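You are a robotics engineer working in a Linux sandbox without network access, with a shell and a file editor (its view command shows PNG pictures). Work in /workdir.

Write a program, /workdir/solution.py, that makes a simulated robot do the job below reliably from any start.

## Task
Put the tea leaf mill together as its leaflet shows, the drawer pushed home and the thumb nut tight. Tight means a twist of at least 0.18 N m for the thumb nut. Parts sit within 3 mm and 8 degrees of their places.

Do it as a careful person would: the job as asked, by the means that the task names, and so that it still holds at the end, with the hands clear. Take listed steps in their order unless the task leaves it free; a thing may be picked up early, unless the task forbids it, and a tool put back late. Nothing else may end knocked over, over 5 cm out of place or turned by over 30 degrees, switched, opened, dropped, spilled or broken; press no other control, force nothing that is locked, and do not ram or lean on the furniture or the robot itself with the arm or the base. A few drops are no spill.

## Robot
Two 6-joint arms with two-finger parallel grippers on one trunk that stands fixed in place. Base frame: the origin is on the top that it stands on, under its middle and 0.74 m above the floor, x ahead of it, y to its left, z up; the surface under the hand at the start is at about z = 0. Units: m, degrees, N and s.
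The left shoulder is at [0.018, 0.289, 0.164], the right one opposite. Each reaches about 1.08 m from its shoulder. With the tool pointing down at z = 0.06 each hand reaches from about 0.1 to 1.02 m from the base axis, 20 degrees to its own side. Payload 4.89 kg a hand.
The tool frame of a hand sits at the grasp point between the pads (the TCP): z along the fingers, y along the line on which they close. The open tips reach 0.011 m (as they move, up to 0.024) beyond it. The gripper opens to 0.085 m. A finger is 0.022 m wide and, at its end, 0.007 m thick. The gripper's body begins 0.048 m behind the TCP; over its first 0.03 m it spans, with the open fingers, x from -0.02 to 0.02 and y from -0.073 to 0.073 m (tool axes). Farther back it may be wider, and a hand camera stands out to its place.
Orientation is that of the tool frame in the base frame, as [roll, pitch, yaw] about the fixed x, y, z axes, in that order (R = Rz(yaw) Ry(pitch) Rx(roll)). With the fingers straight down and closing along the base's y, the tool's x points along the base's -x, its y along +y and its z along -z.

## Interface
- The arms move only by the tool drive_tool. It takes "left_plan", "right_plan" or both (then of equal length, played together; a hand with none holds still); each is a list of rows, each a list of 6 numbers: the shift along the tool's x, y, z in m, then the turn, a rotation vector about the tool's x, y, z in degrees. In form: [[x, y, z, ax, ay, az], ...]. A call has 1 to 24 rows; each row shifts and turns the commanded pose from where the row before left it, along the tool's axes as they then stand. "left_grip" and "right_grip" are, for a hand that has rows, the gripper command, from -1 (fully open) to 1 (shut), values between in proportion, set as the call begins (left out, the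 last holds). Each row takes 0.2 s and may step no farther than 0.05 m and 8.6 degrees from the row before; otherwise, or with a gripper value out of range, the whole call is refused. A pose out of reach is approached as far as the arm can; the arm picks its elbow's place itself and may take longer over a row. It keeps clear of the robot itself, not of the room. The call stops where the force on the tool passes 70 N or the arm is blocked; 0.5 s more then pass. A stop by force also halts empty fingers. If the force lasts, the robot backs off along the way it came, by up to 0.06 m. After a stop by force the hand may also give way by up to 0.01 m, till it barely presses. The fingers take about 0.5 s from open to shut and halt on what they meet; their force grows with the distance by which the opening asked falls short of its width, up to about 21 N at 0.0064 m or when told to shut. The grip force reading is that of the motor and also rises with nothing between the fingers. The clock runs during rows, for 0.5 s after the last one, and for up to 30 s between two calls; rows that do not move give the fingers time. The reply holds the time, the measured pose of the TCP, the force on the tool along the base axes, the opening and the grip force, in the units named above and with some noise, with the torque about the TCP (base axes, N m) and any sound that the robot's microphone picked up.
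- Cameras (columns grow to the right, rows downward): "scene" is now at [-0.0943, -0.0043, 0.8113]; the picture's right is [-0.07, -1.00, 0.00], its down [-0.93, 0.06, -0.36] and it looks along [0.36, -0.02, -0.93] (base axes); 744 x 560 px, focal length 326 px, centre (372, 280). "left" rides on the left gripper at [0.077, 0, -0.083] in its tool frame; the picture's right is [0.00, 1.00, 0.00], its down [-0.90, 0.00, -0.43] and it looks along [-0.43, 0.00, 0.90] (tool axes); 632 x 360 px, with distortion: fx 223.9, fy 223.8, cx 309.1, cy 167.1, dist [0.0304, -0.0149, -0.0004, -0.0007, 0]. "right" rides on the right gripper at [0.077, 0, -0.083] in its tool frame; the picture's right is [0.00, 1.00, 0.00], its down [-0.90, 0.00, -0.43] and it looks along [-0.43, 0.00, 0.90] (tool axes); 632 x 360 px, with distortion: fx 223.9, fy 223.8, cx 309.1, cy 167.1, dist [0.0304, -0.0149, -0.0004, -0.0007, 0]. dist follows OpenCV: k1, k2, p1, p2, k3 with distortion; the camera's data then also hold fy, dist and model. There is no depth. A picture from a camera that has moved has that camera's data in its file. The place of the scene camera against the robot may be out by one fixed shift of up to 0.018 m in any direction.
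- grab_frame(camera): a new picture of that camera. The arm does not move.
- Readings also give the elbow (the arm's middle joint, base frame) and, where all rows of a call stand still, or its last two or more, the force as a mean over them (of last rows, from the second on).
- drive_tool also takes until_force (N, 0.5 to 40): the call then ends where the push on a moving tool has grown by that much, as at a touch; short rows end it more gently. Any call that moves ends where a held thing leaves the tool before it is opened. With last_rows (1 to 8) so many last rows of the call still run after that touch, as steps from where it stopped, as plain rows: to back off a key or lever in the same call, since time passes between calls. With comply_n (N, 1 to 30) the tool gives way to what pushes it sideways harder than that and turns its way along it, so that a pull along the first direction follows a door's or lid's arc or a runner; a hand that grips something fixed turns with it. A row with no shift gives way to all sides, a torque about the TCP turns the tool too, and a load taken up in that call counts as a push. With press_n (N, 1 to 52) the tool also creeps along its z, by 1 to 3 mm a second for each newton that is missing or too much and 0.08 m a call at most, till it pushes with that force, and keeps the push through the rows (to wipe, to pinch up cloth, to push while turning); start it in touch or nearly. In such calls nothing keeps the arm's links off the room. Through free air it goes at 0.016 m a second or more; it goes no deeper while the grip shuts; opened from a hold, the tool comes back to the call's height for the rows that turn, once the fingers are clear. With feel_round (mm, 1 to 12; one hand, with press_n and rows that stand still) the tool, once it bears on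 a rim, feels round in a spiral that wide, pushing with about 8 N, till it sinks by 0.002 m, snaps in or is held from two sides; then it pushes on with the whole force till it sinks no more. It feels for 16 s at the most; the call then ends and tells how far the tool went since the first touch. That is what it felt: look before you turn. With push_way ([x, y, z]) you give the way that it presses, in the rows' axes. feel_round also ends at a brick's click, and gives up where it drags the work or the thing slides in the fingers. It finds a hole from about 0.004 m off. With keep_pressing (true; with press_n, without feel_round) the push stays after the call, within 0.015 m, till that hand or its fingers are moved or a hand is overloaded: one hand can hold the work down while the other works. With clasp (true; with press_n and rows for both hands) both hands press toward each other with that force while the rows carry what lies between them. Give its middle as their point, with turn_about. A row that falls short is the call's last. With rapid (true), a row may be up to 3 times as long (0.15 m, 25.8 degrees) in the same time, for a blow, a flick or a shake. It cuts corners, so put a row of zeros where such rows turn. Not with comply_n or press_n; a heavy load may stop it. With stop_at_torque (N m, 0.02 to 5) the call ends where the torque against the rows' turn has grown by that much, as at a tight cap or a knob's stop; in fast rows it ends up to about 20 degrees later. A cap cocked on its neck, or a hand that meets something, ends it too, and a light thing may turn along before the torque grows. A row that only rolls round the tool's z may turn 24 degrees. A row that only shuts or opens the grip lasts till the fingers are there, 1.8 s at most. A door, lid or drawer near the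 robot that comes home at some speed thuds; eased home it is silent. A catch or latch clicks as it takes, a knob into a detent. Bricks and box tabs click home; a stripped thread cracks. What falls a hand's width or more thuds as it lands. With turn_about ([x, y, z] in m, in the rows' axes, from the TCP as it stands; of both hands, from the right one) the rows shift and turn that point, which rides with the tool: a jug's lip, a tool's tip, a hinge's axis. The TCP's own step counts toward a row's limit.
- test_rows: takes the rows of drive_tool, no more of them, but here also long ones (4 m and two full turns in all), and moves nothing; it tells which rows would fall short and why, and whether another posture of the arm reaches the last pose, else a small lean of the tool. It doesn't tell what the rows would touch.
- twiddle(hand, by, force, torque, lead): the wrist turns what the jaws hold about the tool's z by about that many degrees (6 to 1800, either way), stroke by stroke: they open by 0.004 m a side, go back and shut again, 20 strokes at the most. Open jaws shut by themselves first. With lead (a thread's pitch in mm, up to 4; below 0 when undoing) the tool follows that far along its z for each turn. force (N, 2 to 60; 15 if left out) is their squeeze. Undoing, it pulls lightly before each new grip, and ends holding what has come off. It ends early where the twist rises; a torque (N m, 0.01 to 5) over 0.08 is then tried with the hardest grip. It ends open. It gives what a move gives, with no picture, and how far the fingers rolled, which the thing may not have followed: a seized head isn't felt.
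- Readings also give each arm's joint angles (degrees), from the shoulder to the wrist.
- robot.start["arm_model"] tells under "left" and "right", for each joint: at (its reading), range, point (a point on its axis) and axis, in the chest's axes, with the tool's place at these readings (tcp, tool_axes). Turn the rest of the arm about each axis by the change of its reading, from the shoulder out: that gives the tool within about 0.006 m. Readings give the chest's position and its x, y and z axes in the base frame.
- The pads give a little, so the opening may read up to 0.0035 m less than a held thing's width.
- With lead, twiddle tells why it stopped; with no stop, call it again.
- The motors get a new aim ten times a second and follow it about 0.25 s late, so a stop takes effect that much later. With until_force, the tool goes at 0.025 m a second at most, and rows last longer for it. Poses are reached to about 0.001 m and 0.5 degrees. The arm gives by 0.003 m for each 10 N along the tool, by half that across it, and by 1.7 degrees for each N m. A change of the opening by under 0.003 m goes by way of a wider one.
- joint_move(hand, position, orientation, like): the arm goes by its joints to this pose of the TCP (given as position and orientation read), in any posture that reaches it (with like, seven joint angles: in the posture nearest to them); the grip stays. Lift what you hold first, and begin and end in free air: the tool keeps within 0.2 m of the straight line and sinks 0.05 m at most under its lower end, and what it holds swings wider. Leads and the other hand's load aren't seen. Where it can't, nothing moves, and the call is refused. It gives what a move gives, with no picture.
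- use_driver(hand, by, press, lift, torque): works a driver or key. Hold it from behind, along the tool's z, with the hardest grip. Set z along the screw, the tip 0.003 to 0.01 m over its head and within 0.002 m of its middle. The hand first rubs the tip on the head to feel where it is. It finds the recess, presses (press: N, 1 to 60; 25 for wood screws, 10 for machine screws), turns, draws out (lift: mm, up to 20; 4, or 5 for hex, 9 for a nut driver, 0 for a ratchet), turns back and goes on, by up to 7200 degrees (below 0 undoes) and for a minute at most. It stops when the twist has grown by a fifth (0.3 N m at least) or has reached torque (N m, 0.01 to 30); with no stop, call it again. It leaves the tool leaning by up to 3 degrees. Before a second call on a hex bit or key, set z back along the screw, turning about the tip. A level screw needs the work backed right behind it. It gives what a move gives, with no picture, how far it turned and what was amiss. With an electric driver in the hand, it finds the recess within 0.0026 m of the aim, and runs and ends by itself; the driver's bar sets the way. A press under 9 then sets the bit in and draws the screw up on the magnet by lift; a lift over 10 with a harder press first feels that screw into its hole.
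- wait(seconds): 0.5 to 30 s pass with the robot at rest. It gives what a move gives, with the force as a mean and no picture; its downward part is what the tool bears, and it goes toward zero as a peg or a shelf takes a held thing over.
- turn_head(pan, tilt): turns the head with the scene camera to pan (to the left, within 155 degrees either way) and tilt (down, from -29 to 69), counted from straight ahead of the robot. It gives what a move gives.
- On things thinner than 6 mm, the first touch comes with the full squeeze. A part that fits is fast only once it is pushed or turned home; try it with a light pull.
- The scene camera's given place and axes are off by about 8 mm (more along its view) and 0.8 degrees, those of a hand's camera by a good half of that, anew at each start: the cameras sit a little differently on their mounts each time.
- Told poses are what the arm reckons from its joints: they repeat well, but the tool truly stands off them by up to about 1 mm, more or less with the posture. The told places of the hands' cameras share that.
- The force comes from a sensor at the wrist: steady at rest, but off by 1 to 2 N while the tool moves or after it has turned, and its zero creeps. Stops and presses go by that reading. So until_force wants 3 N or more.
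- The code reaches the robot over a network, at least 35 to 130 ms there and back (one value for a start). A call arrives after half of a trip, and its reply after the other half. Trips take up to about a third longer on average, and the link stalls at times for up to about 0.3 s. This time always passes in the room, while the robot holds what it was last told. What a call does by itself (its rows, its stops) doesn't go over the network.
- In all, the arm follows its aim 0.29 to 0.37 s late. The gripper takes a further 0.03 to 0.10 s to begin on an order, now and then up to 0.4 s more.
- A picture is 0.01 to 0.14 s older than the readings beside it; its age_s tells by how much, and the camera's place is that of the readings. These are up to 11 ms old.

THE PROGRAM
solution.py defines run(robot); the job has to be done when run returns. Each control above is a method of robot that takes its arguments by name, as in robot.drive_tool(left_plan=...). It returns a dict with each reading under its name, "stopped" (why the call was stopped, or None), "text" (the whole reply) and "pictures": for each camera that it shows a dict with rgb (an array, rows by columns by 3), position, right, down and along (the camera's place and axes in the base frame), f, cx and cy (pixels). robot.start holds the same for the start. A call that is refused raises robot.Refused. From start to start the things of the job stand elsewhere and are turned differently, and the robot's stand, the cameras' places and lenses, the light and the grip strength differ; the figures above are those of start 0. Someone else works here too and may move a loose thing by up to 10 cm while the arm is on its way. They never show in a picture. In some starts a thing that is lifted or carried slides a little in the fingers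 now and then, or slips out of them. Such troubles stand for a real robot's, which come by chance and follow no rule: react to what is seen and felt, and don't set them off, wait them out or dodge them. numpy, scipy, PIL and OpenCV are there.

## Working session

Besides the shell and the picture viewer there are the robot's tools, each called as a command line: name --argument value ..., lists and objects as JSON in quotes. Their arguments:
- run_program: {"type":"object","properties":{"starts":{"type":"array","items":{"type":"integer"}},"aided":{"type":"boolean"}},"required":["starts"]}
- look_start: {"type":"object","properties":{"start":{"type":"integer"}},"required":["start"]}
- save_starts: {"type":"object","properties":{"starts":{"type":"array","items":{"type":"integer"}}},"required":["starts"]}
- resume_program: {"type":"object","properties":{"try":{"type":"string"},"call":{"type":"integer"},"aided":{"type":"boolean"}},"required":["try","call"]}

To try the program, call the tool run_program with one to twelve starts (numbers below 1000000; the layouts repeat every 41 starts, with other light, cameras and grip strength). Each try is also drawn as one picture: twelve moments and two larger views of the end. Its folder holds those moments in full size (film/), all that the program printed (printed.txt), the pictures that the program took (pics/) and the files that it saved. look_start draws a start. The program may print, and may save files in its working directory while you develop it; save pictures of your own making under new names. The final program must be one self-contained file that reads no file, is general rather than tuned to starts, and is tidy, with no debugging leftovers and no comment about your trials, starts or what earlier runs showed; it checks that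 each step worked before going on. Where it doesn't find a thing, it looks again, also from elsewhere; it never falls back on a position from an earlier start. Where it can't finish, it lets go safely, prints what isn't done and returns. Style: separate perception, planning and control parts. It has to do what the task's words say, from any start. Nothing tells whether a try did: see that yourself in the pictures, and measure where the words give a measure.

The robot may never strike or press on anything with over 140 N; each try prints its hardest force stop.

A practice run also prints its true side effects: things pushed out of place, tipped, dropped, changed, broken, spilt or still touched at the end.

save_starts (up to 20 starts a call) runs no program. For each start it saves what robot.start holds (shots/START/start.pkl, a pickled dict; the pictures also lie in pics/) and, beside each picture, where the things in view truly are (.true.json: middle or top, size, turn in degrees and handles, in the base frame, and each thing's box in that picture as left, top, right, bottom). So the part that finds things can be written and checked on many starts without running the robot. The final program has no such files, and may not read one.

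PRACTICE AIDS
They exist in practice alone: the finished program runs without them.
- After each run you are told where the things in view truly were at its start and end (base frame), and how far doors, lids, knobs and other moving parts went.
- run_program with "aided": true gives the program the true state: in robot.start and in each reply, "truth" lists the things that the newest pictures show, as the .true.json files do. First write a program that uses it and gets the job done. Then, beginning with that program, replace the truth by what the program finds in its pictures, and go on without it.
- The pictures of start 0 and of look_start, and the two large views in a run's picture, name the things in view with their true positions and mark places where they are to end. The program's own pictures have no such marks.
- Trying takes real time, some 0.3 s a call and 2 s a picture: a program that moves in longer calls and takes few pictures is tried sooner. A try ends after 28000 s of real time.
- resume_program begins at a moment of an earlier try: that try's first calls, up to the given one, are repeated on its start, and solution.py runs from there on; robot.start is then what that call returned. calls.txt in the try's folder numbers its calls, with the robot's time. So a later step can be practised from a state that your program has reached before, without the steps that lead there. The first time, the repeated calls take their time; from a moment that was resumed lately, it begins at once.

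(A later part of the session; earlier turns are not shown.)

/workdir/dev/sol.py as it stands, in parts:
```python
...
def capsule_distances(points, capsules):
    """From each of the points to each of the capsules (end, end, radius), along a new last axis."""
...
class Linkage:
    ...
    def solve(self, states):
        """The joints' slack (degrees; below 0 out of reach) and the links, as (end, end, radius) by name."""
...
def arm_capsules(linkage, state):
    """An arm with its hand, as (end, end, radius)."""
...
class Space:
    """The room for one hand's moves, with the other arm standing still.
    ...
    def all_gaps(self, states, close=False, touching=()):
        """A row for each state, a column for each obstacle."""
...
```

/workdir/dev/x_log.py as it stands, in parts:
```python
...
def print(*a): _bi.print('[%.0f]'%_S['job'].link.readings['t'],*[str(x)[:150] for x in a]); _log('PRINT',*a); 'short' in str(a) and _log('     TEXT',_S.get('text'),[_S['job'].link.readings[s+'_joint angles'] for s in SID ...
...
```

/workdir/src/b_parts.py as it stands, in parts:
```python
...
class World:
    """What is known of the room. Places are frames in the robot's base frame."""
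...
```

```bash
cd /workdir && cat dev/x_log.py dev/build.py dev/resume.py dev/lg.py dev/data.py dev/ed.py dev/mock.py; ls dev runs | head -150
```

```text
# ---- development logging ----
import pickle as _pk, time as _tm, traceback as _tb, builtins as _bi, os as _os
_BY={p.name:p for p in STEPS}; _BY['leaflet']=LEAFLET; _BY['leaf mill base']=MILL
_LOG=open('log.txt','w'); _S=dict(T={},n=0,job=None,t0=_tm.time())
def _log(*a): _bi.print(*a,file=_LOG,flush=True)
def print(*a): _bi.print('[%.0f]'%_S['job'].link.readings['t'],*[str(x)[:150] for x in a]); _log('PRINT',*a); 'short' in str(a) and _log('     TEXT',_S.get('text'),[_S['job'].link.readings[s+'_joint angles'] for s in SIDES])
def _true(th):
    c=np.array(th['centre']); n=th['name']; F=Frame.upright(c[0],c[1],th['foot_top_z'][0],th['yaw'])
    if n=='leaflet': return Frame.upright(c[0],c[1],0,th['yaw']+90)*Frame((-0.0965,0,0))
    return F*Frame({'powder drawer':(0,0.0105,0),'mill crank':(-0.0365,0,0)}.get(n,(0,0,0)))
def _tw(F): return np.r_[F.p*1000,Rotation.from_matrix(F.R).as_rotvec(degrees=True)].round(1).tolist()
def _plain(F): return (F.p,F.R)
_STATES=open('states.pkl','wb')
def _state(job):
    w=job.world; P=lambda d:{t.name:_plain(p) for t,p in d.items()}
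    return dict(places=P(w.places),last_seen=P(w.last_seen),fitted=[t.name for t in w.fitted],table=w.table,wall=w.wall,front_known=w.front_known,known=dict(_S['T']),
        mounts={s:m and _plain(m) for s,m in job.eyes.mounts.items()},
        loads={s:dict(part=l.part.name,width=l.hold.width,taken=_plain(l.taken),looked=l.looked and _plain(l.looked),slip=_plain(l.slip),for_fitting=l.for_fitting) for s,l in w.loads.items()})
def _restore(job,R):
    w=job.world; w.table,w.wall,w.front_known=R['table'],R['wall'],R['front_known']; w.fitted=tuple(_BY[n] for n in R['fitted'])
    w.places.update({_BY[n]:Frame(*p) for n,p in R['places'].items()}); w.last_seen.update({_BY[n]:Frame(*p) for n,p in R['last_seen'].items()})
    for s in SIDES: job.eyes.cameras[s]=Frame(*R['cameras'][s]); job.eyes.mounts[s]=R['mounts'][s] and Frame(*R['mounts'][s])
    for s,l in R['loads'].items():
        w.loads[s]=Load(_BY[l['part']],Hold((0,0,0),l['width'],()),Frame(*l['taken']),for_fitting=l.get('for_fitting',True),looked=l.get('looked') and Frame(*l['looked']),slip=Frame(*l['slip']) if 'slip' in l else Frame())
class _Robot:
    def __init__(s,r):
        s._r=r; s.start=r.start; s.Refused=r.Refused; s.calls=_S.get('calls0',0); R=_S.get('resume')
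        if R:
            s.start={**r.start,'arm_model':R['arm_model'],'chest position':R['chest'],'pictures':dict.fromkeys(SIDES,dict(position=(0,0,0),right=(1,0,0),down=(0,1,0),along=(0,0,1)))}
            _S['T']={**R['known'],**_S['T']}
    def __getattr__(s,name):
        def f(**k):
            if name=='test_rows':
                r=s._r.test_rows(**k); s.calls+=1; _S['text']=r['text']; return r
            job=_S['job']; _pk.dump((s.calls,_state(job)),_STATES); _STATES.flush()
            r=getattr(s._r,name)(**k); s.calls+=1
            if 'right_position' in r and name!='test_rows': _S['text']=' | '.join(l for l in r['text'].split('\n') if not l.startswith(('left_','right_','chest','head','t:','truth')))[:700]
            for th in r.get('truth') or []: _S['T'][th['name']]=th
            if name=='grab_frame':
                _S['n']+=1; w=job.world; side=k['camera']; m=job.eyes.mounts[side]; ld=w.loads.get(side)
                _pk.dump(dict(side=side,pic=dict(r['pictures'][side]),last={a:b for a,b in job.link.readings.items() if a not in('pictures','truth')},truth=r.get('truth'),known=dict(_S['T']),mount=m and _plain(m),camera=_plain(job.eyes.cameras[side]),
                    places={t.name:_plain(p) for t,p in w.places.items()},fitted=[t.name for t in w.fitted],table=w.table,
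                    load=ld and (ld.part.name,_plain(ld.in_tool),ld.hold.width,ld.taken and _plain(ld.taken),ld.looked and _plain(ld.looked)),step=_S.get('step')),open('v%03d.pkl'%_S['n'],'wb'))
                _log('  #%d picture v%03d %s'%(s.calls,_S['n'],side))
            elif 'right_position' in r:
                side=k.get('hand') or ('left' if 'left_plan' in k else 'right'); job.link.readings=r; a=job.hands.arms[side]
                _log('  #%d t%.1f %s %s %d rows %s'%(s.calls,r['t'],name,side[0],len(k.get(side+'_plan',())),{x:(y if not isinstance(y,float) else round(y,2)) for x,y in k.items() if not x.endswith('plan') and x not in('push_way','hand')} or ''),
                     (a.state*[1e3,1e3,1e3,1,1]).round(1).tolist(),'F',r[side+'_force'],'M',r[side+'_moment'],'o',r[side+'_opening'],(r['stopped'] or '')[:200],
                     {x:y for x,y in r.items() if not x.startswith(('left','right','chest','head')) and x not in('t','text','stopped','truth','pictures')} or '')
                if name=='twiddle' or 'feel_round' in k: _log('     TEXT',' | '.join(l for l in r['text'].split('\n') if not l.startswith(('left','right','chest','head')))[:600])
            return r
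        return f
def _trace(cls,name):
    f=getattr(cls,name)
    def g(self,*a,**k):
        t=_tm.process_time(); _S['step']=name
        _log('>>',name,*[x.name if isinstance(x,Thing) else x.part.name if isinstance(x,Load) else '%s %s score %.3f'%(x.side,(x.way[-1]*[1e3,1e3,1e3,1,1]).round(0).tolist(),x.score) if isinstance(x,Choice) else x if isinstance(x,str) else '' for x in a])
        return f(self,*a,**k)
    setattr(cls,name,g)
for _c,_ns in ((Job,'take park turn_mill put_on tighten slide_in push_home check stand_up retake'),(Eyes,'survey seek calibrate find_front')):
    for _n in _ns.split():
        if hasattr(_c,_n): _trace(_c,_n)
_take_in=take_in
def take_in(world,view,*a,**k):
    shown=_take_in(world,view,*a,**k); out=[]
    if _S.get('quiet'): return shown
    for t,b in shown.items():
        th=_S['T'].get(t.name); e=''
        if th: e=' e%s'%((b.place.p-_true(th).p)[:2]*1000).round(1).tolist()+('' if t.round else ' y%.1f'%wrap(b.place.yaw-th['yaw']))+(' TILT%d'%th['tilt'] if th['tilt']>3 else '')
        else: e=' @%s'%(b.place.p[:2]*1000).round(0).tolist()+('' if t.round else ' y%.0f'%b.place.yaw)
        out.append('%s c%.2f s%.2f v%.1f%s'%(t.name.split()[-1],b.colour,b.support,b.share,e))
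    _log('     shown:',' | '.join(out),'; missing',[t.name.split()[-1] for t in SEARCH_ORDER if world.loose(t) and t not in world.places]); return shown
_follow=follow_load
def follow_load(view,load,*a):
    first=load.looked is None; b=_follow(view,load,*a); th=_S['T'].get(load.part.name); P=view.hand*load.in_tool
    _log('     load:','FIRST' if first else '','s%.2f'%b.support,'slip',np.array(_tw(load.pads.inverse()*load.slip*load.pads))[[0,2,4]].tolist(),th and 'true-used %s tilt %s/%.0f'%(((np.array(th['centre'])-P(load.part.middle))*1000).round(1).tolist(),th['tilt'],P.lean)); return b
_seat=seat_check
def seat_check(view,world,part):
    r=_seat(view,world,part); th=_S['T'].get(part.name); m=_S['T'].get(MILL.name)
    _log('     seat:',part.name,'s%.2f n%d'%(r[0].support,r[0].points),_tw(r[1]),th and m and 'true %s tilt %s'%(_tw((_true(m)*Frame(part.seat)).inverse()*_true(th)),th['tilt'])); return r
_front=front_of
def front_of(signs):
    r=_front(signs); _log('     front',r,[' '.join('%d:%.1f/%.2f'%(k,*x) for k,x in enumerate(s) if x[0]) for s in signs]); return r
_cal=calibrate
def calibrate(world,views):
    _S['quiet']=True; r=_cal(world,views); _S['quiet']=False; _log('     MOUNT',r and _tw(r))
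    for v in views: take_in(world,v)
    return r
_leaf=find_leaflet
def find_leaflet(views):
    r=_leaf(views); th=_S['T'].get('leaflet'); _log('     LEAFLET',r and _tw(r),r and th and _tw(_true(th).inverse()*r),'wall',_S['job'].world.wall,_S['job'].world.table.round(3).tolist()); return r
_init=Job.__init__
def _job_init(self,robot):
    _S['job']=self; _init(self,robot)
    if 'resume' in _S: _restore(self,_S['resume'])
    _pk.dump(dict(arm_model=robot.start['arm_model'],chest=robot.start['chest position'],cameras={s:_plain(c) for s,c in self.eyes.cameras.items()}),_STATES)
Job.__init__=_job_init
_run=run
def run(robot):
    for th in robot.start.get('truth') or []: _S['T'][th['name']]=th
    r=_Robot(robot)
    try: _run(r)
    except Exception: _bi.print(_tb.format_exc()[-1500:]); _log(_tb.format_exc())
    print('end; calls %d pictures %d real %.0f s cpu %.0f s'%(r.calls,_S['n'],_tm.time()-_S['t0'],_tm.process_time()))
Job.SETBACKS=8
import sys,glob
parts=sorted(glob.glob('/workdir/src/[a-z]_*.py'))
src=''.join(open(p).read() for p in parts)
open('/workdir/dev/sol.py','w').write(src)
if len(sys.argv)>1:
    extra=''.join('\n\n'+open(a).read() for a in sys.argv[1:] if a!='final')
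    open('/workdir/solution.py','w').write(src+extra)
"""resume.py RUN CALL extra.py...: builds solution.py so that it goes on from that call with the state that the job had then."""
import sys,pickle,base64,re,os,subprocess
run,call=sys.argv[1],int(sys.argv[2]); root='/workdir/runs/'+run; start=int(run.split('start')[1].split('_')[0])
S=None
if os.path.exists(root+'/states.pkl'):
    with open(root+'/states.pkl','rb') as f:
        head=pickle.load(f)
        while True:
            try: n,s=pickle.load(f)
            except EOFError: break
            if n<=call: S=s
    S={**head,**S}
else:
    d0=pickle.load(open('/workdir/shots/%d/start.pkl'%start,'rb'))
    S=dict(arm_model=d0['arm_model'],chest=d0['chest position'],cameras={},mounts=dict(left=None,right=None),front_known=True)
    for l in open(root+'/log.txt'):
        m=re.search(r"LEAFLET.* wall ([\d.]+)",l)
        if m: S['wall']=float(m.group(1))
        m=re.match(r'  #(\d+) picture (v\d+)',l)
        if m:
            d=pickle.load(open(f'{root}/{m.group(2)}.pkl','rb')); S['cameras'][d['side']]=d['camera']
            if int(m.group(1))>call+1: 
                if d['mount'] and not S['mounts'][d['side']] and d['side']=='right': S['mounts']['right']=d['mount']
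                continue
            S['mounts'][d['side']]=d['mount']; S.update(places=d['places'],last_seen={**S.get('last_seen',{}),**d['places']},fitted=d['fitted'],table=d['table'],known=d['known'])
            S['loads']={d['side']:dict(part=d['load'][0],width=d['load'][2],taken=d['load'][1])} if d['load'] else {}
subprocess.run([sys.executable,'dev/build.py','dev/x_log.py',*sys.argv[3:]])
open('/workdir/solution.py','a').write('\nimport base64 as _b64\n_S["resume"]=_pk.loads(_b64.b64decode(%r)); _S["calls0"]=%d\n'%(base64.b64encode(pickle.dumps(S)),call))
import sys,re
# lg.py run from_t to_t [width]: compact log
f,a,b=sys.argv[1],float(sys.argv[2]),float(sys.argv[3]); w=int(sys.argv[4]) if len(sys.argv)>4 else 200; t=0
keep=sys.argv[5].split(',') if len(sys.argv)>5 else None
for l in open('runs/%s/log.txt'%f):
    m=re.match(r'  #\d+ t([\d.]+)',l)
    if m: t=float(m.group(1))
    if a<=t<=b:
        l=re.sub(r' M \[[^]]*\]','',l.rstrip()).replace('drive_tool ','').replace('right_','').replace('left_','').replace(', ',' ').replace(' ; missing []','').replace("'","").replace('the commanded pose is now the measured one','')
        if keep and 'shown:' in l: l='     shown: '+' | '.join(x for x in l[12:].split(' | ') if x.split()[0:1] and x.split()[0] in keep)+(' ;'+l.split(';')[-1] if 'missing' in l else '')
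        l=re.sub(r'seen-vs-used \[[^]]*\] ','',l); l=re.sub(r'stopped in row (\d+) \(\w+ hand\): ',r'STOP\1 ',l).replace('the force on the tool changed by as much as was asked','force').replace('until_force','uf')
        if 'picture' in l: print(l.split()[2],end=' '); continue
        print(l.strip()[:w])
from truth import *
from mont import mont
import glob,os
_m=load('/workdir/shots/0/start.pkl'); LINK={h:Linkage(_m['arm_model'][h],np.array(_m['chest position'])) for h in SIDES}
class _L: pass
_l=_L(); _l.readings=_m; NOMINAL=Frame(CAMERA_IN_TOOL,(Arm(_l,'right',LINK['right']).frame.inverse()*camera_frame(_m['pictures']['right'])).R)
def view_of(f,offset=None):
    d=load(f); side=d.get('side','right'); l=_L(); l.readings=d['last']; arms={h:Arm(l,h,LINK[h]) for h in SIDES}
    caps=[*MAST,*arm_capsules(LINK[side],arms[side].state)[:6],*arm_capsules(LINK[OTHER[side]],arms[OTHER[side]].state)]
    v=View(d['pic'],arms[side].frame,arms[side].opening,Frame(*d['camera']) if 'camera' in d else NOMINAL,caps,offset); v.side=side; v.name=f[5:-4]
    T={**d.get('known',{}),**{t['name']:t for t in d['truth'] or []}}
    v.truth={BYNAME[n]:true_place(t) for n,t in T.items()}; v.raw={BYNAME[n]:t for n,t in T.items()}; v.inview=[BYNAME[t['name']] for t in d['truth'] or []]
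    return v
RUNS=sorted(glob.glob('runs/014_*'),key=lambda p:int(p.split('start')[1]))
def bgr(v,g=0.7): return (255*(v.rgb[...,::-1]/255.)**g).astype(np.uint8).copy()
def crop(v,shape,place,others=(),size=300,pad=12,dots=True,tag=''):
    P,N=outline(v,Body(shape,place),[Body(shape,place),*others],2.0); uv=v.project(place(P)); all_=v.project(place(shape.vertices))
    c=(all_.min(0)+all_.max(0))/2; r=(all_.max(0)-all_.min(0)).max()/2+pad; k=size/(2*r)
    A=np.array([[k,0,size/2-k*c[0]],[0,k,size/2-k*c[1]]]); im=cv2.warpAffine(bgr(v),A,(size,size),flags=cv2.INTER_CUBIC)
    if len(P) and dots:
        o,s=edges_near(v,uv,N,1.5)
        for p,oo,ss in zip(uv@A[:,:2].T+A[:,2],o,s): cv2.circle(im,tuple(int(round(x)) for x in p),1,(0,255,0) if ss>2.5 and abs(oo)<.9 else (0,0,255),-1)
    cv2.putText(im,tag,(3,12),0,0.4,(0,255,255),1)
    return im
def tw(F): return np.r_[F.p*1000,Rotation.from_matrix(F.R).as_rotvec(degrees=True)]
def logged(f):
    """view + world as the program had them"""
    d=load(f); m=d['mount'] and Frame(*d['mount']); v=view_of(f,m)
    W=World(); W.table=d['table']; W.fitted=tuple(BYNAME[n] for n in d['fitted'])
    for n,p in d['places'].items(): W.put(BYNAME[n],Frame(*p))
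    v.step=d['step']; v.load=None
    if d['load']:
        part=BYNAME[d['load'][0]]; v.load=W.loads[v.side]=Load(part,Hold((0,0,0),d['load'][2],()),Frame(*d['load'][1]))
    return v,W

def recal(run,side='right'):
    fs=[f for f in sorted(glob.glob(run+'/v*.pkl')) if load(f)['step']=='calibrate' and load(f)['side']==side][:4]
    vs=[logged(f) for f in fs]
    return calibrate(vs[-1][1],[v for v,_ in vs])
def sub(p,pairs):
    s=open(p).read()
    for a,b in pairs:
        assert s.count(a)==1,(p,a,s.count(a))
        s=s.replace(a,b)
    open(p,'w').write(s)
def cut(p,a,b,new):
    s=open(p).read(); i=s.index(a); j=s.index(b,i) if b else len(s); open(p,'w').write(s[:i]+new+s[j:])
"""Kinematic mock: runs Job with perfect perception, to test the planning."""
import sol
from truth import *
import sys,time,traceback
class Refused(Exception): pass
class Robot:
    Refused=Refused
    def __init__(s,n,seed):
        d=load(f'/workdir/shots/{n}/start.pkl'); s.r=d; s.start=s.r; s.T=true_world(shot_things(n)).places; s.wall=EDGES[n]+0.02; s.t=0; s.calls=0
        s.rng=np.random.default_rng(seed*100+n); s.seed=seed; s.held=None; s.ev=[]
        for t in SEARCH_ORDER:
            if t not in s.T: s.T[t]=Frame.upright(0.4,-0.4); s.ev.append('made-up '+t.name)
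    def shove(s,t):
        for _ in range(200):
            P=s.T[t]; Q=Frame.upright(*(P.p+heading(s.rng.uniform(0,360))*s.rng.uniform(.05,.1)),P.yaw+s.rng.uniform(-15,15)); pts=Q(t.shape.vertices)
            if min(thing_distance(o,p.local(pts)).min() for o,p in s.T.items() if o is not t)>0.02 and pts[:,0].min()>0.06 and pts[:,1].max()<s.wall-.06 and min(np.linalg.norm((pts-(0.018,y,0))[:,:2],axis=1).min() for y in(-.289,.289))>.1: s.T[t]=Q; s.ev.append('shove '+t.name.split()[-1]); return
    def frame(s,h): return Frame(s.r[h+'_position'],Rotation.from_euler('xyz',s.r[h+'_orientation'],degrees=True).as_matrix())
    def drive_tool(s,**k):
        h='left' if 'left_plan' in k else 'right'; F=s.frame(h); s.calls+=1
        for row in k[h+'_plan']:
            assert np.linalg.norm(row[:3])<=.05 and np.linalg.norm(row[3:])<=(24 if not any(row[:5]) else 8.6),row
            F=F*Frame(row[:3],Rotation.from_rotvec(row[3:],degrees=True).as_matrix())
        s.t+=.7+.2*len(k[h+'_plan']); s.r=dict(s.r); s.r[h+'_position']=F.p; s.r[h+'_orientation']=Rotation.from_matrix(F.R).as_euler('xyz',degrees=True); s.r['stopped']='torque' if 'stop_at_torque' in k else None
        if s.held and s.held[0]==h: s.T[s.held[1]]=F*s.held[2]
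        if h+'_grip' in k:
            g=k[h+'_grip']; s.r[h+'_opening']=float(np.interp(-g,[-1,-.6,-.3,0,.3,.6,1],[0.0,0.0177,0.0297,0.0423,0.0552,0.0683,0.085]))
            if g==1 and s.want: t,w=s.want; s.want=None; s.held=(h,t,F.inverse()*s.T[t]); s.r[h+'_opening']=w
            elif g<1 and s.held:
                t=s.held[1]; s.held=None; s.T[t]=Frame.upright(*s.T[t].p[:2],0,s.T[t].yaw)
        return s.r
    def test_rows(s,**k): return {'text':''}
    def twiddle(s,**k): return {**s.r,'stopped':'torque asked'}
class V:
    def __init__(s,frame): s.frame=frame
    def table_bounds(s): return np.array([[-.09,-.55],[.73,R.wall-.02]])
def _view(self,side): return V(self.hands.arms[side].frame*Frame(CAMERA_IN_TOOL,np.array([[0,1,0],[-.9,0,-.43],[-.43,0,.9]]).T))
def _take_in(world,view,held=()):
    shown={}
    def inview(t,P): q=view.frame.local(P(t.shape.samples[0])); return np.mean((q[:,2]>0)&(abs(q[:,0]/q[:,2])<1.3)&(abs(q[:,1]/q[:,2]-.06)<.8))>.3
    for t in filter(world.loose,SEARCH_ORDER):
        if inview(t,R.T[t]): world.put(t,R.T[t]); shown[t]=Body(t.shape,R.T[t])
        elif t in world.places and inview(t,world.places[t]): del world.places[t]
    return shown
sol.Eyes.view=_view; sol.take_in=_take_in; sol.follow_load=lambda v,l,o:None; sol.calibrate=lambda w,v:Frame(); sol.slot_signs=lambda v,m:0; sol.front_of=lambda s:0
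sol.find_leaflet=lambda v:R.T[LEAFLET]; sol.seat_check=lambda v,w,p:(Body(p.shape,w.seat(p),support=1,points=100,colour=1,share=1),Frame())
sol.print=lambda *a:R.ev.append('!'+' '.join(map(str,a)).replace('Setback: ',''))
def wrapm(cls,name,f):
    g=getattr(cls,name)
    def h(self,*a,**k): f(self,*a,**k); return g(self,*a,**k)
    setattr(cls,name,h)
def _take(self,c,l):
    R.want=(l.part,l.hold.width)
    if R.seed and l.part is R.when: R.when=None; R.shove(R.what)
    if c.side=='left' or not l.for_fitting or c.way[0][2]<.2 or c.rest[3]*LINKS[OTHER[c.side]].side<-10 and abs(c.rest-self.hands.arms[OTHER[c.side]].state).max()>.01: R.ev.append('%s:%s%s%s%s'%(l.part.name.split()[-1],c.side[0],'' if l.for_fitting else ' relay',' low' if c.way[0][2]<.2 else '',' rest%d'%c.rest[3] if c.rest[3]*LINKS[OTHER[c.side]].side<-10 else ''))
def _turn(self,c): R.want=(MILL,.01); R.ev.append('turn %s %d'%(c.side[0],c.way[-1][3]-c.way[0][3]))
wrapm(Job,'take',_take); wrapm(Job,'turn_mill',_turn)
wrapm(Eyes,'seek',lambda s,t:R.ev.append('seek '+t.name.split()[-1]))
_m=load('/workdir/shots/0/start.pkl'); LINKS={h:Linkage(_m['arm_model'][h],np.array(_m['chest position'])) for h in SIDES}
def one(n,seed):
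    global R
    R=Robot(n,seed); R.want=None; R.when=STEPS[R.rng.integers(7)] if R.rng.random()<.5 else DRAWER; R.what=MILL if R.rng.random()<.6 else R.when; t0=time.time()
    try: sol.run(R)
    except Exception: R.ev.append(traceback.format_exc()[-900:])
    print(n,'t%.0f c%d cpu%.0f'%(R.t,R.calls,time.time()-t0),' | '.join(k if len(g)==1 else '%s x%d'%(k,len(g)) for k,g in((k,list(g)) for k,g in itertools.groupby(R.ev))),flush=True)
if __name__=='__main__':
    seed=int(sys.argv[1])
    for n in (range(sys.argv[2]=='odd',40,2) if sys.argv[2] in('odd','even') else map(int,sys.argv[2:])): one(n,seed)
dev:
build.py
bundle.py
colours.pkl
crops.py
data.py
dims.pkl
ed.py
edges.json
edges.py
feas.py
fingers.py
fit0.py
fit_mill.py
fit_parts.py
fit_parts2.py
fmt.py
geo.py
gold.pkl
kin0.py
lg.py
m_dbg.py
m_dbg2.py
mast.py
mill_fit.pkl
mock.py
mont.py
off.pkl
probe_an.py
rect.py
resume.py
show.py
sol.py
stats0.py
t_cal.py
t_close.py
t_col.py
t_err.py
t_find.py
t_hold.py
t_kin.py
t_leaf.py
t_self.py
t_self2.py
t_self3.py
truth.py
x2.py
x_aid.py
x_c1.py
x_c2.py
x_common.py
x_e1.py
x_e2.py
x_e3.py
x_e4.py
x_e5.py
x_e6.py
x_e7.py
x_log.py
x_probe.py

runs:
002_start1
004_start0
005_start0
006_start0
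007_start0
008_start2
009_start17
010_start17
010_start25
010_start32
011_start16
011_start17
012_start16
012_start17
013_start17
014_start1
014_start10
014_start12
014_start16
014_start18
014_start2
014_start28
014_start3
014_start4
014_start5
014_start7
014_start9
015_start9
016_start28
017_start0
017_start17
017_start25
018_start13
018_start17
018_start26
018_start8
019_start13
019_start26
019_start38
019_start8
020_start26
021_start26
022_start0
022_start13
022_start26
023_start8
024_start8
025_start8
026_start8
027_start8
028_start8
029_start8
030_start1
030_start10
030_start11
030_start12
030_start14
030_start2
030_start3
030_start4
030_start5
030_start6
030_start7
030_start9
```

```bash
cd /workdir && grep -n "PRINT\|>>" runs/030_start2/log.txt | cut -c1-200; python3 dev/lg.py 030_start2 0 2000 260 | tail -60
```

```text
1:>> survey
17:>> calibrate right
36:>> find_front 
40:>> turn_mill right [351.0, 65.0, 225.0, -45.0, 0.0] score 0.015
54:>> find_front
62:>> take right [169.0, 256.0, 31.0, 46.0, -32.0] score -0.004 powder drawer
76:PRINT Setback: the powder drawer has moved
79:>> take right [59.0, 216.0, 38.0, -43.0, 0.0] score 0.007 powder drawer
80:PRINT Setback: the arm would fall short
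83:>> take right [72.0, 229.0, 28.0, 47.0, 0.0] score 0.007 powder drawer
84:PRINT Setback: the arm would fall short
87:>> take right [59.0, 216.0, 38.0, -43.0, 0.0] score 0.007 powder drawer
88:PRINT Setback: the arm would fall short
91:>> take right [72.0, 229.0, 28.0, 47.0, 0.0] score 0.007 powder drawer
92:PRINT Setback: the arm would fall short
95:>> take right [59.0, 216.0, 38.0, -43.0, 0.0] score 0.007 powder drawer
96:PRINT Setback: the arm would fall short
99:>> take right [72.0, 229.0, 28.0, 47.0, 0.0] score 0.007 powder drawer
100:PRINT Setback: the arm would fall short
103:>> take right [59.0, 216.0, 38.0, -43.0, 0.0] score 0.007 powder drawer
104:PRINT Setback: the arm would fall short
107:PRINT Not done: powder drawer, burr cone, burr ring, copper hopper, hopper lid, mill crank, thumb nut
108:PRINT end; calls 82 pictures 13 real 230 s cpu 39 s
#35 t59.3 r 19 rows {uf: 5.0} [325.8 40.1 136.2 -45.0 0.2] F [-0.5 -0.7 0.2] o 0.034
#36 t61.0 r 3 rows {grip: 1.0} [325.5 39.8 136.3 -45.0 0.2] F [-1.9 -1.7 -0.1] o 0.0099
#38 t62.6 r 4 rows  [326.9 40.2 146.7 -45.0 0.1] F [-0.6 -0.9 -15.5] o 0.0099
#40 t64.4 r 5 rows  [350.7 64.4 147.1 -45.0 -0.3] F [-0.7 -0.8 -16.2] o 0.0099
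#42 t66.2 r 5 rows  [350.7 64.7 136.3 -45.1 -0.2] F [-1.2 -1.2 -4.8] o 0.0099
#43 t68.3 r 2 rows {grip: 0.2} [350.5 64.5 136.4 -45.0 -0.3] F [-0.4 -0.4 -0.3] o 0.0343
#45 t70.1 r 5 rows  [350.9 65.5 221.2 -45.0 0.1] F [-0.7 -0.9 -0.6] o 0.0347
v010 shown: base c0.60 s0.84 v1.0 e[0.7 0.7] y0.4 | hopper c0.88 s0.71 v1.0 e[0.1 -1.0] | lid c0.75 s0.81 v0.9 e[0.9 -1.2] | crank c0.89 s0.88 v1.0 e[0.1 -0.3] y0.2 | cone c0.95 s0.89 v1.0 e[-0.2 0.9]
>> find_front
front None []
#48 t72.4 r 6 rows  [226.7 104.3 238.5 -17.6 29.2] F [3.2 -0.6 0.9] o 0.0343
v011 shown: base c0.50 s0.81 v0.9 e[0.2 0.5] y0.3 | hopper c0.84 s0.73 v1.0 e[0.4 -1.9] | ring c0.78 s0.72 v1.0 e[-0.2 0.6] | crank c0.96 s0.93 v0.2 e[0.2 -0.4] y0.1 | cone c0.73 s0.84 v1.0 e[-1.1 0.3] | nut c0.93 s0.84 v1.0 e[0.3 -0.1]
front 0 [0:2.0/1.31]
front 0 [0:2.0/1.31]
front 0 [0:2.0/1.31]
>> take right [169.0 256.0 31.0 46.0 -32.0] score -0.004 powder drawer
#51 t77.9 r 17 rows  [679.8 -287.5 448.5 -0.0 -0.1] F [0.9 1.3 0.8] o 0.0343
#53 t80.6 l 10 rows  [530.6 -6.1 449.0 -29.6 -0.2] F [0.7 1.0 0.3] o 0.0853
#55 t83.4 r 10 rows  [413.6 -132.3 308.0 1.4 0.4] F [1.0 0.5 1.4] o 0.0343
#57 t84.9 r 4 rows  [348.5 -55.5 302.9 10.1 -0.5] F [1.8 0.5 1.0] o 0.0343
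#59 t87.3 r 8 rows  [267.0 181.0 236.8 10.5 0.2] F [1.1 0.8 1.7] o 0.0343
#61 t89.5 r 7 rows  [195.0 282.0 139.4 45.9 -32.0] F [1.2 3.3 3.1] o 0.0343
#62 t91.0 r 2 rows {grip: -0.88} [195.0 281.9 139.2 45.9 -32.0] F [0.9 3.2 3.1] o 0.0802
v012 shown: base c0.60 s0.75 v0.7 e[1.7 0.9] y0.1 | drawer c0.87 s0.83 v1.0 e[0.8 0.4] y0.6 | crank c0.69 s0.88 v0.7 e[0.3 0.6] y0.3
#64 t95.2 r 15 rows {uf: 5.0} [188.4 275.4 73.4 45.9 -32.0] F [0.1 -0.3 0.1] o 0.0802
v013 shown: drawer c0.91 s0.92 v1.0 e[0.4 0.7] y-0.4
#66 t97.6 r 3 rows {uf: 12} [190.9 277.7 79.1 45.9 -32.0] F [-0.5 -0.4 -0.6] o 0.0809
PRINT Setback: the powder drawer has moved
#67 t103.1 r 24 rows {uf: 12} [190.7 277.9 195.1 45.9 -32.0] F [0.0 0.4 0.3] o 0.0809
#68 t104.8 r 7 rows {uf: 12} [190.7 277.2 214.3 45.9 -32.0] F [-0.4 -0.7 0.1] o 0.0809
>> take right [59.0 216.0 38.0 -43.0 0.0] score 0.007 powder drawer
PRINT Setback: the arm would fall short
TEXT right hand would fall short: row 1 2 3 (row 1: the arm would meet the other arm; short by 0.037 m and 6.0 degrees; another posture of the arm reaches the last pose) [[65.0 51.5 0.0 32.3 53.3 80.0 16.4] [30.1 20.9 0.0 49.7 70.4 90.4 0.5]]
#70 t107.7 r 4 rows {uf: 12} [190.7 277.2 214.3 45.9 -32.0] F [0.0 0.1 -0.1] o 0.0809
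>> take right [72.0 229.0 28.0 47.0 0.0] score 0.007 powder drawer
PRINT Setback: the arm would fall short
TEXT right hand would fall short: row 1 2 3 (row 1: the arm would meet the other arm; short by 0.037 m and 6.0 degrees; another posture of the arm reaches the last pose) [[65.0 51.5 0.0 32.3 53.2 80.0 16.4] [30.1 20.9 0.0 49.7 70.4 90.4 0.5]]
#72 t110.3 r 4 rows {uf: 12} [190.7 277.2 214.3 45.9 -32.0] F [0.3 -0.3 -0.1] o 0.0809
>> take right [59.0 216.0 38.0 -43.0 0.0] score 0.007 powder drawer
PRINT Setback: the arm would fall short
TEXT right hand would fall short: row 1 2 3 4 5 6 (row 1: the arm would meet the other arm; short by 0.031 m and 8.0 degrees; another posture of the arm reaches the last pose) [[65.0 51.5 0.0 32.3 53.2 80.0 16.4] [30.1 20.9 0.0 49.7 70.4 90.4 0.5]]
#74 t112.6 r 4 rows {uf: 12} [190.7 277.2 214.3 45.9 -32.0] F [0.0 0.0 -0.1] o 0.0809
>> take right [72.0 229.0 28.0 47.0 0.0] score 0.007 powder drawer
PRINT Setback: the arm would fall short
TEXT right hand would fall short: row 1 2 3 (row 1: the arm would meet the other arm; short by 0.037 m and 6.0 degrees; another posture of the arm reaches the last pose) [[65.0 51.5 0.0 32.3 53.2 80.0 16.4] [30.1 20.9 0.0 49.7 70.4 90.4 0.5]]
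#76 t115.1 r 4 rows {uf: 12} [190.7 277.2 214.3 45.9 -32.0] F [0.1 0.2 -0.1] o 0.0809
>> take right [59.0 216.0 38.0 -43.0 0.0] score 0.007 powder drawer
PRINT Setback: the arm would fall short
TEXT right hand would fall short: row 1 2 3 (row 1: the arm would meet the other arm; short by 0.037 m and 6.0 degrees; another posture of the arm reaches the last pose) [[65.0 51.5 0.0 32.3 53.2 80.0 16.4] [30.1 20.9 0.0 49.7 70.4 90.4 0.5]]
#78 t117.7 r 4 rows {uf: 12} [190.7 277.2 214.3 45.9 -32.0] F [0.3 0.0 0.0] o 0.0809
>> take right [72.0 229.0 28.0 47.0 0.0] score 0.007 powder drawer
PRINT Setback: the arm would fall short
TEXT right hand would fall short: row 1 2 3 (row 1: the arm would meet the other arm; short by 0.037 m and 6.0 degrees; another posture of the arm reaches the last pose) [[65.0 51.5 0.0 32.3 53.2 80.0 16.4] [30.1 20.9 0.0 49.7 70.4 90.4 0.5]]
#80 t120.3 r 4 rows {uf: 12} [190.7 277.2 214.3 45.9 -32.0] F [-0.2 -0.2 -0.1] o 0.0809
>> take right [59.0 216.0 38.0 -43.0 0.0] score 0.007 powder drawer
PRINT Setback: the arm would fall short
TEXT right hand would fall short: row 1 2 3 4 5 6 (row 1: the arm would meet the other arm; short by 0.031 m and 8.0 degrees; another posture of the arm reaches the last pose) [[65.0 51.5 0.0 32.3 53.2 80.0 16.4] [30.1 20.9 0.0 49.7 70.4 90.4 0.5]]
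#82 t122.9 r 4 rows {uf: 12} [190.7 277.2 214.3 45.9 -32.0] F [0.1 0.2 0.2] o 0.0809
PRINT Not done: powder drawer burr cone burr ring copper hopper hopper lid mill crank thumb nut
calls 
```

```bash
cd /workdir && cat dev/truth.py dev/m_dbg.py dev/show.py dev/mont.py; cat > /tmp/g1.py <<'E'
import sys; sys.path.insert(0,'/workdir/dev')
from data import *
W=World(); W.wall=0.6
L=np.array([.5306,-.0061,.449,-29.6,0]); 
sp=Space(W,LINK['right'],0.081,None,arm_capsules(LINK['left'],L))
for z in (0.079,.139,.17,.195,.214,.225):
    s=np.array([.1907,.2772,z,45.9,-32]); print(z,(sp.all_gaps(s,True)*1000).round(0))
s=np.array([.1907,.2772,.214,45.9,-32])
A=arm_capsules(LINK['right'],s); B=arm_capsules(LINK['left'],L)
names=list(LINK['right'].solve(s[None])[1])+['g1','g2','cam']
for n,(a,b,r) in zip(names,A):
    d=capsule_distances(np.linspace(a,b,30),B).min(axis=0)-r
    print(n,names[d.argmin()],round(d.min()*1000))
E
python3 dev/build.py; python3 /tmp/g1.py
```

```text
from sol import *
import pickle,json
np.set_printoptions(suppress=True,precision=3,linewidth=200)
def load(p): return pickle.load(open(p,'rb'))
BYNAME={p.name:p for p in STEPS}; BYNAME['leaflet']=LEAFLET; BYNAME['leaf mill base']=MILL
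def true_place(th):
    c=np.array(th['centre']); n=th['name']
    F=Frame.upright(c[0],c[1],th['foot_top_z'][0],th['yaw'])
    if n=='leaflet': return Frame.upright(c[0],c[1],0,th['yaw']+90)*Frame((-0.0965,0,0))
    if n=='powder drawer': return F*Frame((0,0.0105,0))
    if n=='mill crank': return F*Frame((-0.0365,0,0))
    return F
def true_world(things):
    w=World()
    for th in things: w.places[BYNAME[th['name']]]=true_place(th)
    return w
def shot_things(s):
    T={}
    for c in('scene','left','right'):
        for th in json.load(open(f'/workdir/shots/{s}/pics/000_{c}.true.json'))['things']: T[th['name']]=th
    return list(T.values())
EDGES={int(k):min((0.5,0.55,0.6,0.7),key=lambda e:abs(e-v)) for k,v in json.load(open('/workdir/dev/edges.json')).items()}; EDGES[18]=0.7
def setup(s):
    d=load(f'/workdir/shots/{s}/start.pkl'); w=true_world(shot_things(s)); w.wall=EDGES[s]+0.02
    L={h:Linkage(d['arm_model'][h],np.array(d['chest position'])) for h in('left','right')}
    S={'left':np.array([0.68,0.29,0.45,0,0]),'right':np.array([0.68,-0.29,0.45,0,0])}
    return w,Planner(w,L,S.get),S
import mock,sol,sys
from mock import *
def why(self,part):
    W=self.world; print(part.name,'at',W.places[part].p,'mill',W.places[MILL].p,W.places[MILL].yaw,'wall',W.wall,'leaflet',W.places[LEAFLET].p)
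    names=['slack','wall','mast','other','base','shoulder','upper','bulge','fore','table']+[t.name for t in W.everything() if t is not part]
    for side in SIDES:
        best=[]
        for hold in part.spare_holds:
          for tilt in hold.tilts:
            for yaw in ALL_YAWS:
                g=self.linkages[side].unwound(holding_state(hold,W.places[part],yaw,tilt)); way=np.array(from_above([backed_off(g,b) for b in(.07,.045,.02,0)],.14))
                for rest in self.rests(OTHER[side]):
                    G=self.space(side,gape(hold),None,rest).all_gaps(way,True,(part,)).min(0); best.append((G.min(),names[G.argmin()],tilt,yaw,rest[3]))
        print(side,[(round(b[0]*1000,1),*b[1:]) for b in sorted(best)[::-1][:6]])
    print('fittable',self.fittable(part)); raise SystemExit
_r=Planner.relay
def relay(self,part): return _r(self,part) or why(self,part)
Planner.relay=relay
try: one(int(sys.argv[2]),int(sys.argv[1]))
except SystemExit: pass
import sys,pickle,glob,cv2
from mont import mont
k=float(sys.argv[1]); cols=int(sys.argv[2])
fs=[f for a in sys.argv[3:] for f in sorted(glob.glob(a))]
ims=[]
for f in fs:
    im=cv2.resize(pickle.load(open(f,'rb'))['pic']['rgb'][...,::-1],None,fx=k,fy=k,interpolation=cv2.INTER_AREA if k<1 else cv2.INTER_CUBIC).copy()
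    cv2.putText(im,f[5:-4],(4,14),0,0.45,(0,255,255),1); ims.append(im)
mont(ims,cols)
import cv2,numpy as np,sys
def mont(ims,cols,out='/workdir/m.png'):
    h=max(i.shape[0] for i in ims); w=max(i.shape[1] for i in ims)
    ims=[cv2.copyMakeBorder(i,0,h-i.shape[0],0,w-i.shape[1],0) for i in ims]
    while len(ims)%cols: ims.append(np.zeros_like(ims[0]))
    cv2.imwrite(out,np.vstack([np.hstack(ims[i:i+cols]) for i in range(0,len(ims),cols)]))
0.079 [[128. 170.  48.  22. 567. 547. 250. 283.  53. 114.]]
0.139 [[109. 170.  51.  19. 572. 554. 251. 270.  53. 174.]]
0.17 [[ 96. 170.  52.   4. 575. 559. 251. 264.  53. 205.]]
0.195 [[ 83. 170.  51. -10. 575. 564. 244. 258.  53. 230.]]
0.214 [[ 72. 170.  51. -25. 575. 565. 236. 253.  53. 249.]]
0.225 [[ 64. 170.  50. -33. 576. 566. 232. 251.  53. 260.]]
base g2 562
shoulder shoulder 520
upper arm bulge 180
bulge bulge 212
elbow bulge 171
forearm forearm 72
wrist elbow 19
knuckle elbow 15
hand elbow 73
g1 base 67
g2 base 70
cam upper arm 40
```

```bash
cd /workdir && python3 dev/lg.py 030_start6 50 260 220 drawer | cut -c1-230
```

```text
#33 t51.2 r 2 rows {grip: 0.2} [296.6 53.5 225.2 -104.9 0.4] F [3.0 1.7 -2.6] o 0.0336
v009 shown: drawer c0.93 s0.75 v1.0 e[1.9 -0.5] y-179.8
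#35 t56.0 r 19 rows {uf: 5.0} [297.1 53.8 137.1 -104.9 -0.1] F [0.0 0.0 -0.2] o 0.0336
#36 t57.5 r 3 rows {grip: 1.0} [297.1 53.7 137.2 -105.4 -0.1] F [0.5 -0.8 0.2] o 0.01
#38 t59.0 r 4 rows  [296.6 54.0 142.0 -104.9 -0.1] F [0.4 -0.7 -16.9] o 0.01
#40 t61.3 r 8 rows  [296.8 54.4 151.7 -54.9 -0.1] F [-1.2 -1.0 -15.8] o 0.0096
#42 t63.4 r 7 rows  [296.8 54.5 137.8 -55.0 -0.1] F [-3.3 -3.7 -1.6] o 0.0096
#43 t65.5 r 2 rows {grip: 0.2} [296.6 54.3 137.8 -55.0 -0.1] F [-1.0 -1.1 1.0] o 0.0344
#45 t67.3 r 5 rows  [297.0 54.4 220.0 -55.0 -0.1] F [-1.1 -0.4 0.0] o 0.0344
v010 shown:
>> find_front
front None []
#48 t70.3 r 10 rows  [345.6 174.7 238.7 -112.0 29.0] F [1.2 -1.9 -0.8] o 0.0344
v011 shown: drawer c0.84 s0.74 v1.0 e[3.0 -0.6] y179.9
front 0 [0:2.1/1.21]
front 0 [0:2.1/1.21]
front 0 [0:2.1/1.21]
>> calibrate left
#51 t76.4 r 17 rows  [678.6 -286.4 451.9 -0.0 0.1] F [-1.7 -1.3 3.1] o 0.0344
#53 t80.0 l 14 rows  [339.8 71.1 246.8 23.1 -18.9] F [-0.7 2.2 0.7] o 0.0852
v012 shown: drawer c0.93 s0.84 v0.7 e[1.8 -1.9] y-179.6
#56 t84.1 l 14 rows  [344.3 -57.3 241.1 112.9 30.8] F [-3.4 5.8 -0.2] o 0.0852
v013 shown: drawer c0.95 s0.80 v0.9 e[6.0 0.8] y-178.2
#59 t88.5 l 16 rows  [403.1 100.1 221.3 23.1 -44.0] F [-1.4 1.8 0.1] o 0.0852
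v014 shown: drawer c0.90 s0.80 v1.0 e[7.0 -2.3] y-179.6
#62 t93.0 l 16 rows  [249.6 165.4 240.9 -66.8 30.9] F [3.0 -4.4 0.9] o 0.0852
v015 shown:
MOUNT [-0.9 5.8 -9.5 0.6 0.2 0.1]
shown: drawer c0.96 s0.84 v0.8 e[1.8 1.1] y-179.9
shown: drawer c0.95 s0.81 v1.0 e[1.6 0.4] y-177.3
shown: drawer c0.93 s0.84 v1.0 e[2.1 1.7] y-180.0
shown:
>> take left [63.0 171.0 40.0 1.0 -32.0] score 0.013 powder drawer
#65 t104.0 l 10 rows  [185.3 198.9 235.6 -29.5 -28.5] F [1.5 0.6 -0.3] o 0.0852
#67 t105.7 l 5 rows  [99.8 171.2 224.7 0.9 -32.1] F [0.7 1.8 -0.3] o 0.0852
#68 t107.2 l 2 rows {grip: 0.34} [99.8 171.2 224.7 0.9 -32.1] F [0.8 1.7 -0.4] o 0.0284
v016 shown: drawer c0.85 s0.76 v0.8 e[1.8 0.2] y-179.3
#70 t113.0 l 24 rows {uf: 5.0} [100.5 171.6 108.5 1.7 -32.0] F [-1.0 0.3 0.8] o 0.0284
#71 t115.2 l 8 rows {uf: 5.0} [90.0 171.2 82.2 1.8 -32.0] F [0.4 -0.4 -0.3] o 0.0284
v017 shown: drawer c0.85 s0.80 v0.8 e[1.8 0.6] y-179.5
#73 t118.3 l 11 rows {uf: 5.0} [63.0 170.2 40.2 1.7 -32.0] F [-0.4 0.2 -0.5] o 0.0284
#74 t119.8 l 3 rows {grip: 1.0} [63.0 170.3 40.1 1.7 -32.0] F [-0.3 0.4 -0.2] o 0.004
v018 load: FIRST s0.74 slip [0.0 0.0 0.0] true-used [18.8 0.2 0.0] tilt 0/0
shown:
#77 t123.6 l 12 rows  [99.7 171.6 225.2 1.3 -32.2] F [-0.6 -0.5 -1.4] o 0.004
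>> park left powder drawer
#79 t129.8 l 24 rows  [140.9 7.4 268.8 -184.1 -9.6] F [5.0 -5.9 -1.8] o 0.004
#81 t131.3 l 4 rows  [146.6 -14.2 274.0 -206.9 -6.4] F [4.8 -6.6 -1.0] o 0.004
#83 t133.0 l 5 rows  [165.3 -39.6 225.0 -223.2 -32.0] F [5.2 -4.5 -1.6] o 0.004
v019 load:  s0.58 slip [0.0 0.0 0.0] true-used [-11.9 10.2 -6.9] tilt 3/0
shown:
#85 t139.3 l 24 rows {uf: 4} [165.1 -39.1 108.8 -223.7 -32.0] F [0.0 -0.3 -0.9] o 0.004
#86 t142.7 l 15 rows {uf: 4} [165.4 -39.5 47.8 -223.2 -32.0] F [0.2 0.2 0.2] o 0.004 STOP14 force; the commanded pose now lies on the rows line as far along as the tool got {STOP14 "force; the commanded pose now lies on 
#87 t144.0 l 2 rows {grip: 0.54} [165.3 -39.5 48.8 -223.2 -32.0] F [-0.6 0.3 0.0] o 0.02
#89 t146.6 l 9 rows  [164.9 -38.9 225.0 -223.8 -32.1] F [0.2 0.7 -0.6] o 0.02
v020 shown: drawer c0.81 s0.73 v0.5 e[-2.5 2.7] y-179.4
>> take right [174.0 -84.0 31.0 -43.0 -32.0] score 0.015 powder drawer
#92 t152.6 l 24 rows  [591.0 231.0 410.1 -38.5 -5.7] F [-3.2 2.4 0.5] o 0.02
#94 t154.6 l 6 rows  [680.1 286.4 449.5 0.0 0.1] F [-5.2 4.0 1.3] o 0.02
#96 t158.3 r 15 rows  [200.0 -110.0 224.9 -43.4 -32.0] F [-1.2 -0.3 1.2] o 0.0344
#97 t159.8 r 2 rows {grip: -0.88} [200.2 -110.0 225.0 -43.4 -32.0] F [-1.6 -0.5 1.9] o 0.0804
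v021 shown: drawer c0.83 s0.77 v1.0 e[-4.3 3.3] y-179.3
#99 t165.6 r 24 rows {uf: 5.0} [199.2 -108.8 109.9 -43.4 -32.0] F [-0.4 0.7 -0.5] o 0.0804
#100 t168.1 r 9 rows {uf: 5.0} [191.3 -101.9 72.8 -43.2 -32.0] F [-0.4 0.3 0.5] o 0.0804
v022 shown: drawer c0.84 s0.78 v1.0 e[-3.9 3.3] y-179.3
#102 t171.8 r 11 rows {uf: 5.0} [172.3 -84.2 29.9 -43.3 -32.0] F [1.1 -0.3 -0.3] o 0.0804
#103 t173.2 r 3 rows {grip: 1.0} [172.3 -83.9 30.4 -43.3 -32.1] F [0.3 -0.3 -1.0] o 0.0564
v023 load: FIRST s0.75 slip [0.0 0.0 0.0] true-used [-11.8 11.2 0.0] tilt 0/0
shown:
#106 t177.1 r 12 rows  [200.5 -109.2 224.8 -43.2 -32.1] F [0.3 -0.6 -1.3] o 0.0564
>> slide_in right [331.0 140.0 44.0 68.0 -32.0] score 0.014 powder drawer
#108 t180.9 r 15 rows  [348.2 178.6 224.8 67.9 -32.1] F [-3.3 -2.6 2.1] o 0.0564
v024 load:  s0.72 slip [-0.0 -1.9 -3.3] true-used [-5.8 -14.4 -0.7] tilt 4/3
shown:
#110 t187.3 r 24 rows {uf: 5.0} [350.0 181.8 111.0 67.8 -35.2] F [-0.2 0.2 -1.1] o 0.0564
#111 t188.8 r 14 rows {uf: 5.0} [349.0 179.5 97.9 67.8 -35.2] F [0.2 0.0 -0.6] o 0.0564 STOP5 force; the commanded pose now lies on the rows line as far along as the tool got {STOP5 "force; the commanded pose now lies on
PRINT Setback: the part met something on its way to the mill
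#112 t194.3 r 24 rows {uf: 12} [349.8 180.3 215.8 67.8 -35.4] F [-0.5 0.3 0.2] o 0.0564
#113 t195.6 r 3 rows {uf: 12} [349.0 179.3 224.5 67.8 -35.4] F [0.3 0.0 -1.0] o 0.0564
>> slide_in right [333.0 141.0 42.0 68.0 -35.0] score 0.015 powder drawer
#115 t196.6 r 1 rows  [348.6 179.8 225.3 67.4 -34.9] F [1.0 -0.6 -1.0] o 0.0564
v025 load:  s0.74 slip [-0.2 -1.2 -2.5] true-used [-5.7 -14.8 -0.1] tilt 0/0
shown:
#117 t203.0 r 24 rows {uf: 5.0} [349.2 180.9 112.5 67.9 -34.5] F [-0.7 0.8 0.5] o 0.0564
#118 t204.6 r 14 rows {uf: 5.0} [349.3 179.6 97.8 67.5 -34.2] F [1.3 -0.4 -0.4] o 0.0564 STOP5 force; the commanded pose now lies on the rows line as far along as the tool got {STOP5 "force; the commanded pose now lies o
PRINT Setback: the part met something on its way to the mill
#119 t210.1 r 24 rows {uf: 12} [349.0 181.3 213.6 67.5 -34.6] F [-1.1 0.2 -0.1] o 0.0564
#120 t211.5 r 3 rows {uf: 12} [349.3 179.2 224.6 67.4 -34.1] F [0.8 0.0 -0.4] o 0.0564
>> park right powder drawer
#122 t215.3 r 15 rows  [175.6 -84.0 225.6 -43.4 -34.4] F [3.8 1.7 -3.8] o 0.0564
v026 load:  s0.72 slip [0.1 -0.6 -1.3] true-used [-10.8 11.0 0.9] tilt 1/1
shown:
#124 t221.3 r 24 rows {uf: 4} [174.7 -83.2 107.5 -43.3 -33.8] F [0.4 0.0 -0.5] o 0.0564
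#125 t225.6 r 17 rows {uf: 4} [175.2 -83.4 31.5 -43.4 -33.5] F [-0.7 0.4 1.7] o 0.0564 STOP17 force; the commanded pose now lies on the rows line as far along as the tool got {STOP17 "force; the commanded pose now lies o
#126 t226.9 r 2 rows {grip: -0.69} [175.2 -83.4 31.5 -43.4 -33.5] F [-0.6 -0.1 -0.1] o 0.0724
#128 t229.4 r 9 rows  [174.0 -83.8 224.6 -43.0 -33.9] F [-0.4 0.6 -0.1] o 0.0724
v027 shown: drawer c0.80 s0.73 v1.0 e[-4.6 3.7] y179.9
>> take right [174.0 -83.0 31.0 -43.0 -32.0] score 0.015 powder drawer
#131 t231.2 r 2 rows  [200.7 -108.1 224.8 -42.9 -32.5] F [-0.7 0.4 -0.3] o 0.0724
#132 t232.4 r 2 rows {grip: -0.88} [200.7 -108.1 224.8 -43.0 -32.5] F [-0.4 0.4 -0.3] o 0.0804
v028 shown: drawer c0.87 s0.70 v1.0 e[-4.6 3.9] y179.8
#134 t238.2 r 24 rows {uf: 5.0} [202.0 -109.0 105.0 -43.4 -32.0] F [0.4 -0.8 0.7] o 0.0804
#135 t240.6 r 8 rows {uf: 5.0} [193.1 -100.9 73.2 -43.4 -31.9] F [-0.8 -0.6 0.0] o 0.0804
v029 shown: drawer c0.84 s0.77 v1.0 e[-4.2 3.6] y179.8
#137 t243.9 r 11 rows {uf: 5.0} [174.3 -83.6 30.2 -43.4 -32.0] F [0.1 0.8 -0.3] o 0.0804
#138 t245.4 r 3 rows {grip: 1.0} [174.2 -83.6 30.4 -43.1 -32.0] F [1.6 0.5 -0.2] o 0.0564
v030 load: FIRST s0.77 slip [0.0 0.0 0.0] true-used [-11.6 10.9 0.0] tilt 0/0
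shown:
#141 t249.5 r 12 rows  [201.6 -106.8 225.1 -43.1 -32.0] F [-0.2 0.8 -1.5] o 0.0564
>> slide_in right [331.0 140.0 44.0 68.0 -32.0] score 0.014 powder drawer
#143 t253.3 r 15 rows  [346.6 179.2 225.4 68.0 -32.0] F [-3.2 -1.6 1.8] o 0.0564
v031 load:  s0.73 slip [-0.2 -0.4 0.8] true-used [-6.0 -14.4 0.2] tilt 1/1
shown:
#145 t259.8 r 24 rows {uf: 5.0} [348.9 179.3 113.1 67.9 -31.0] F [-0.4 -0.2 0.6] o 0.0564
```

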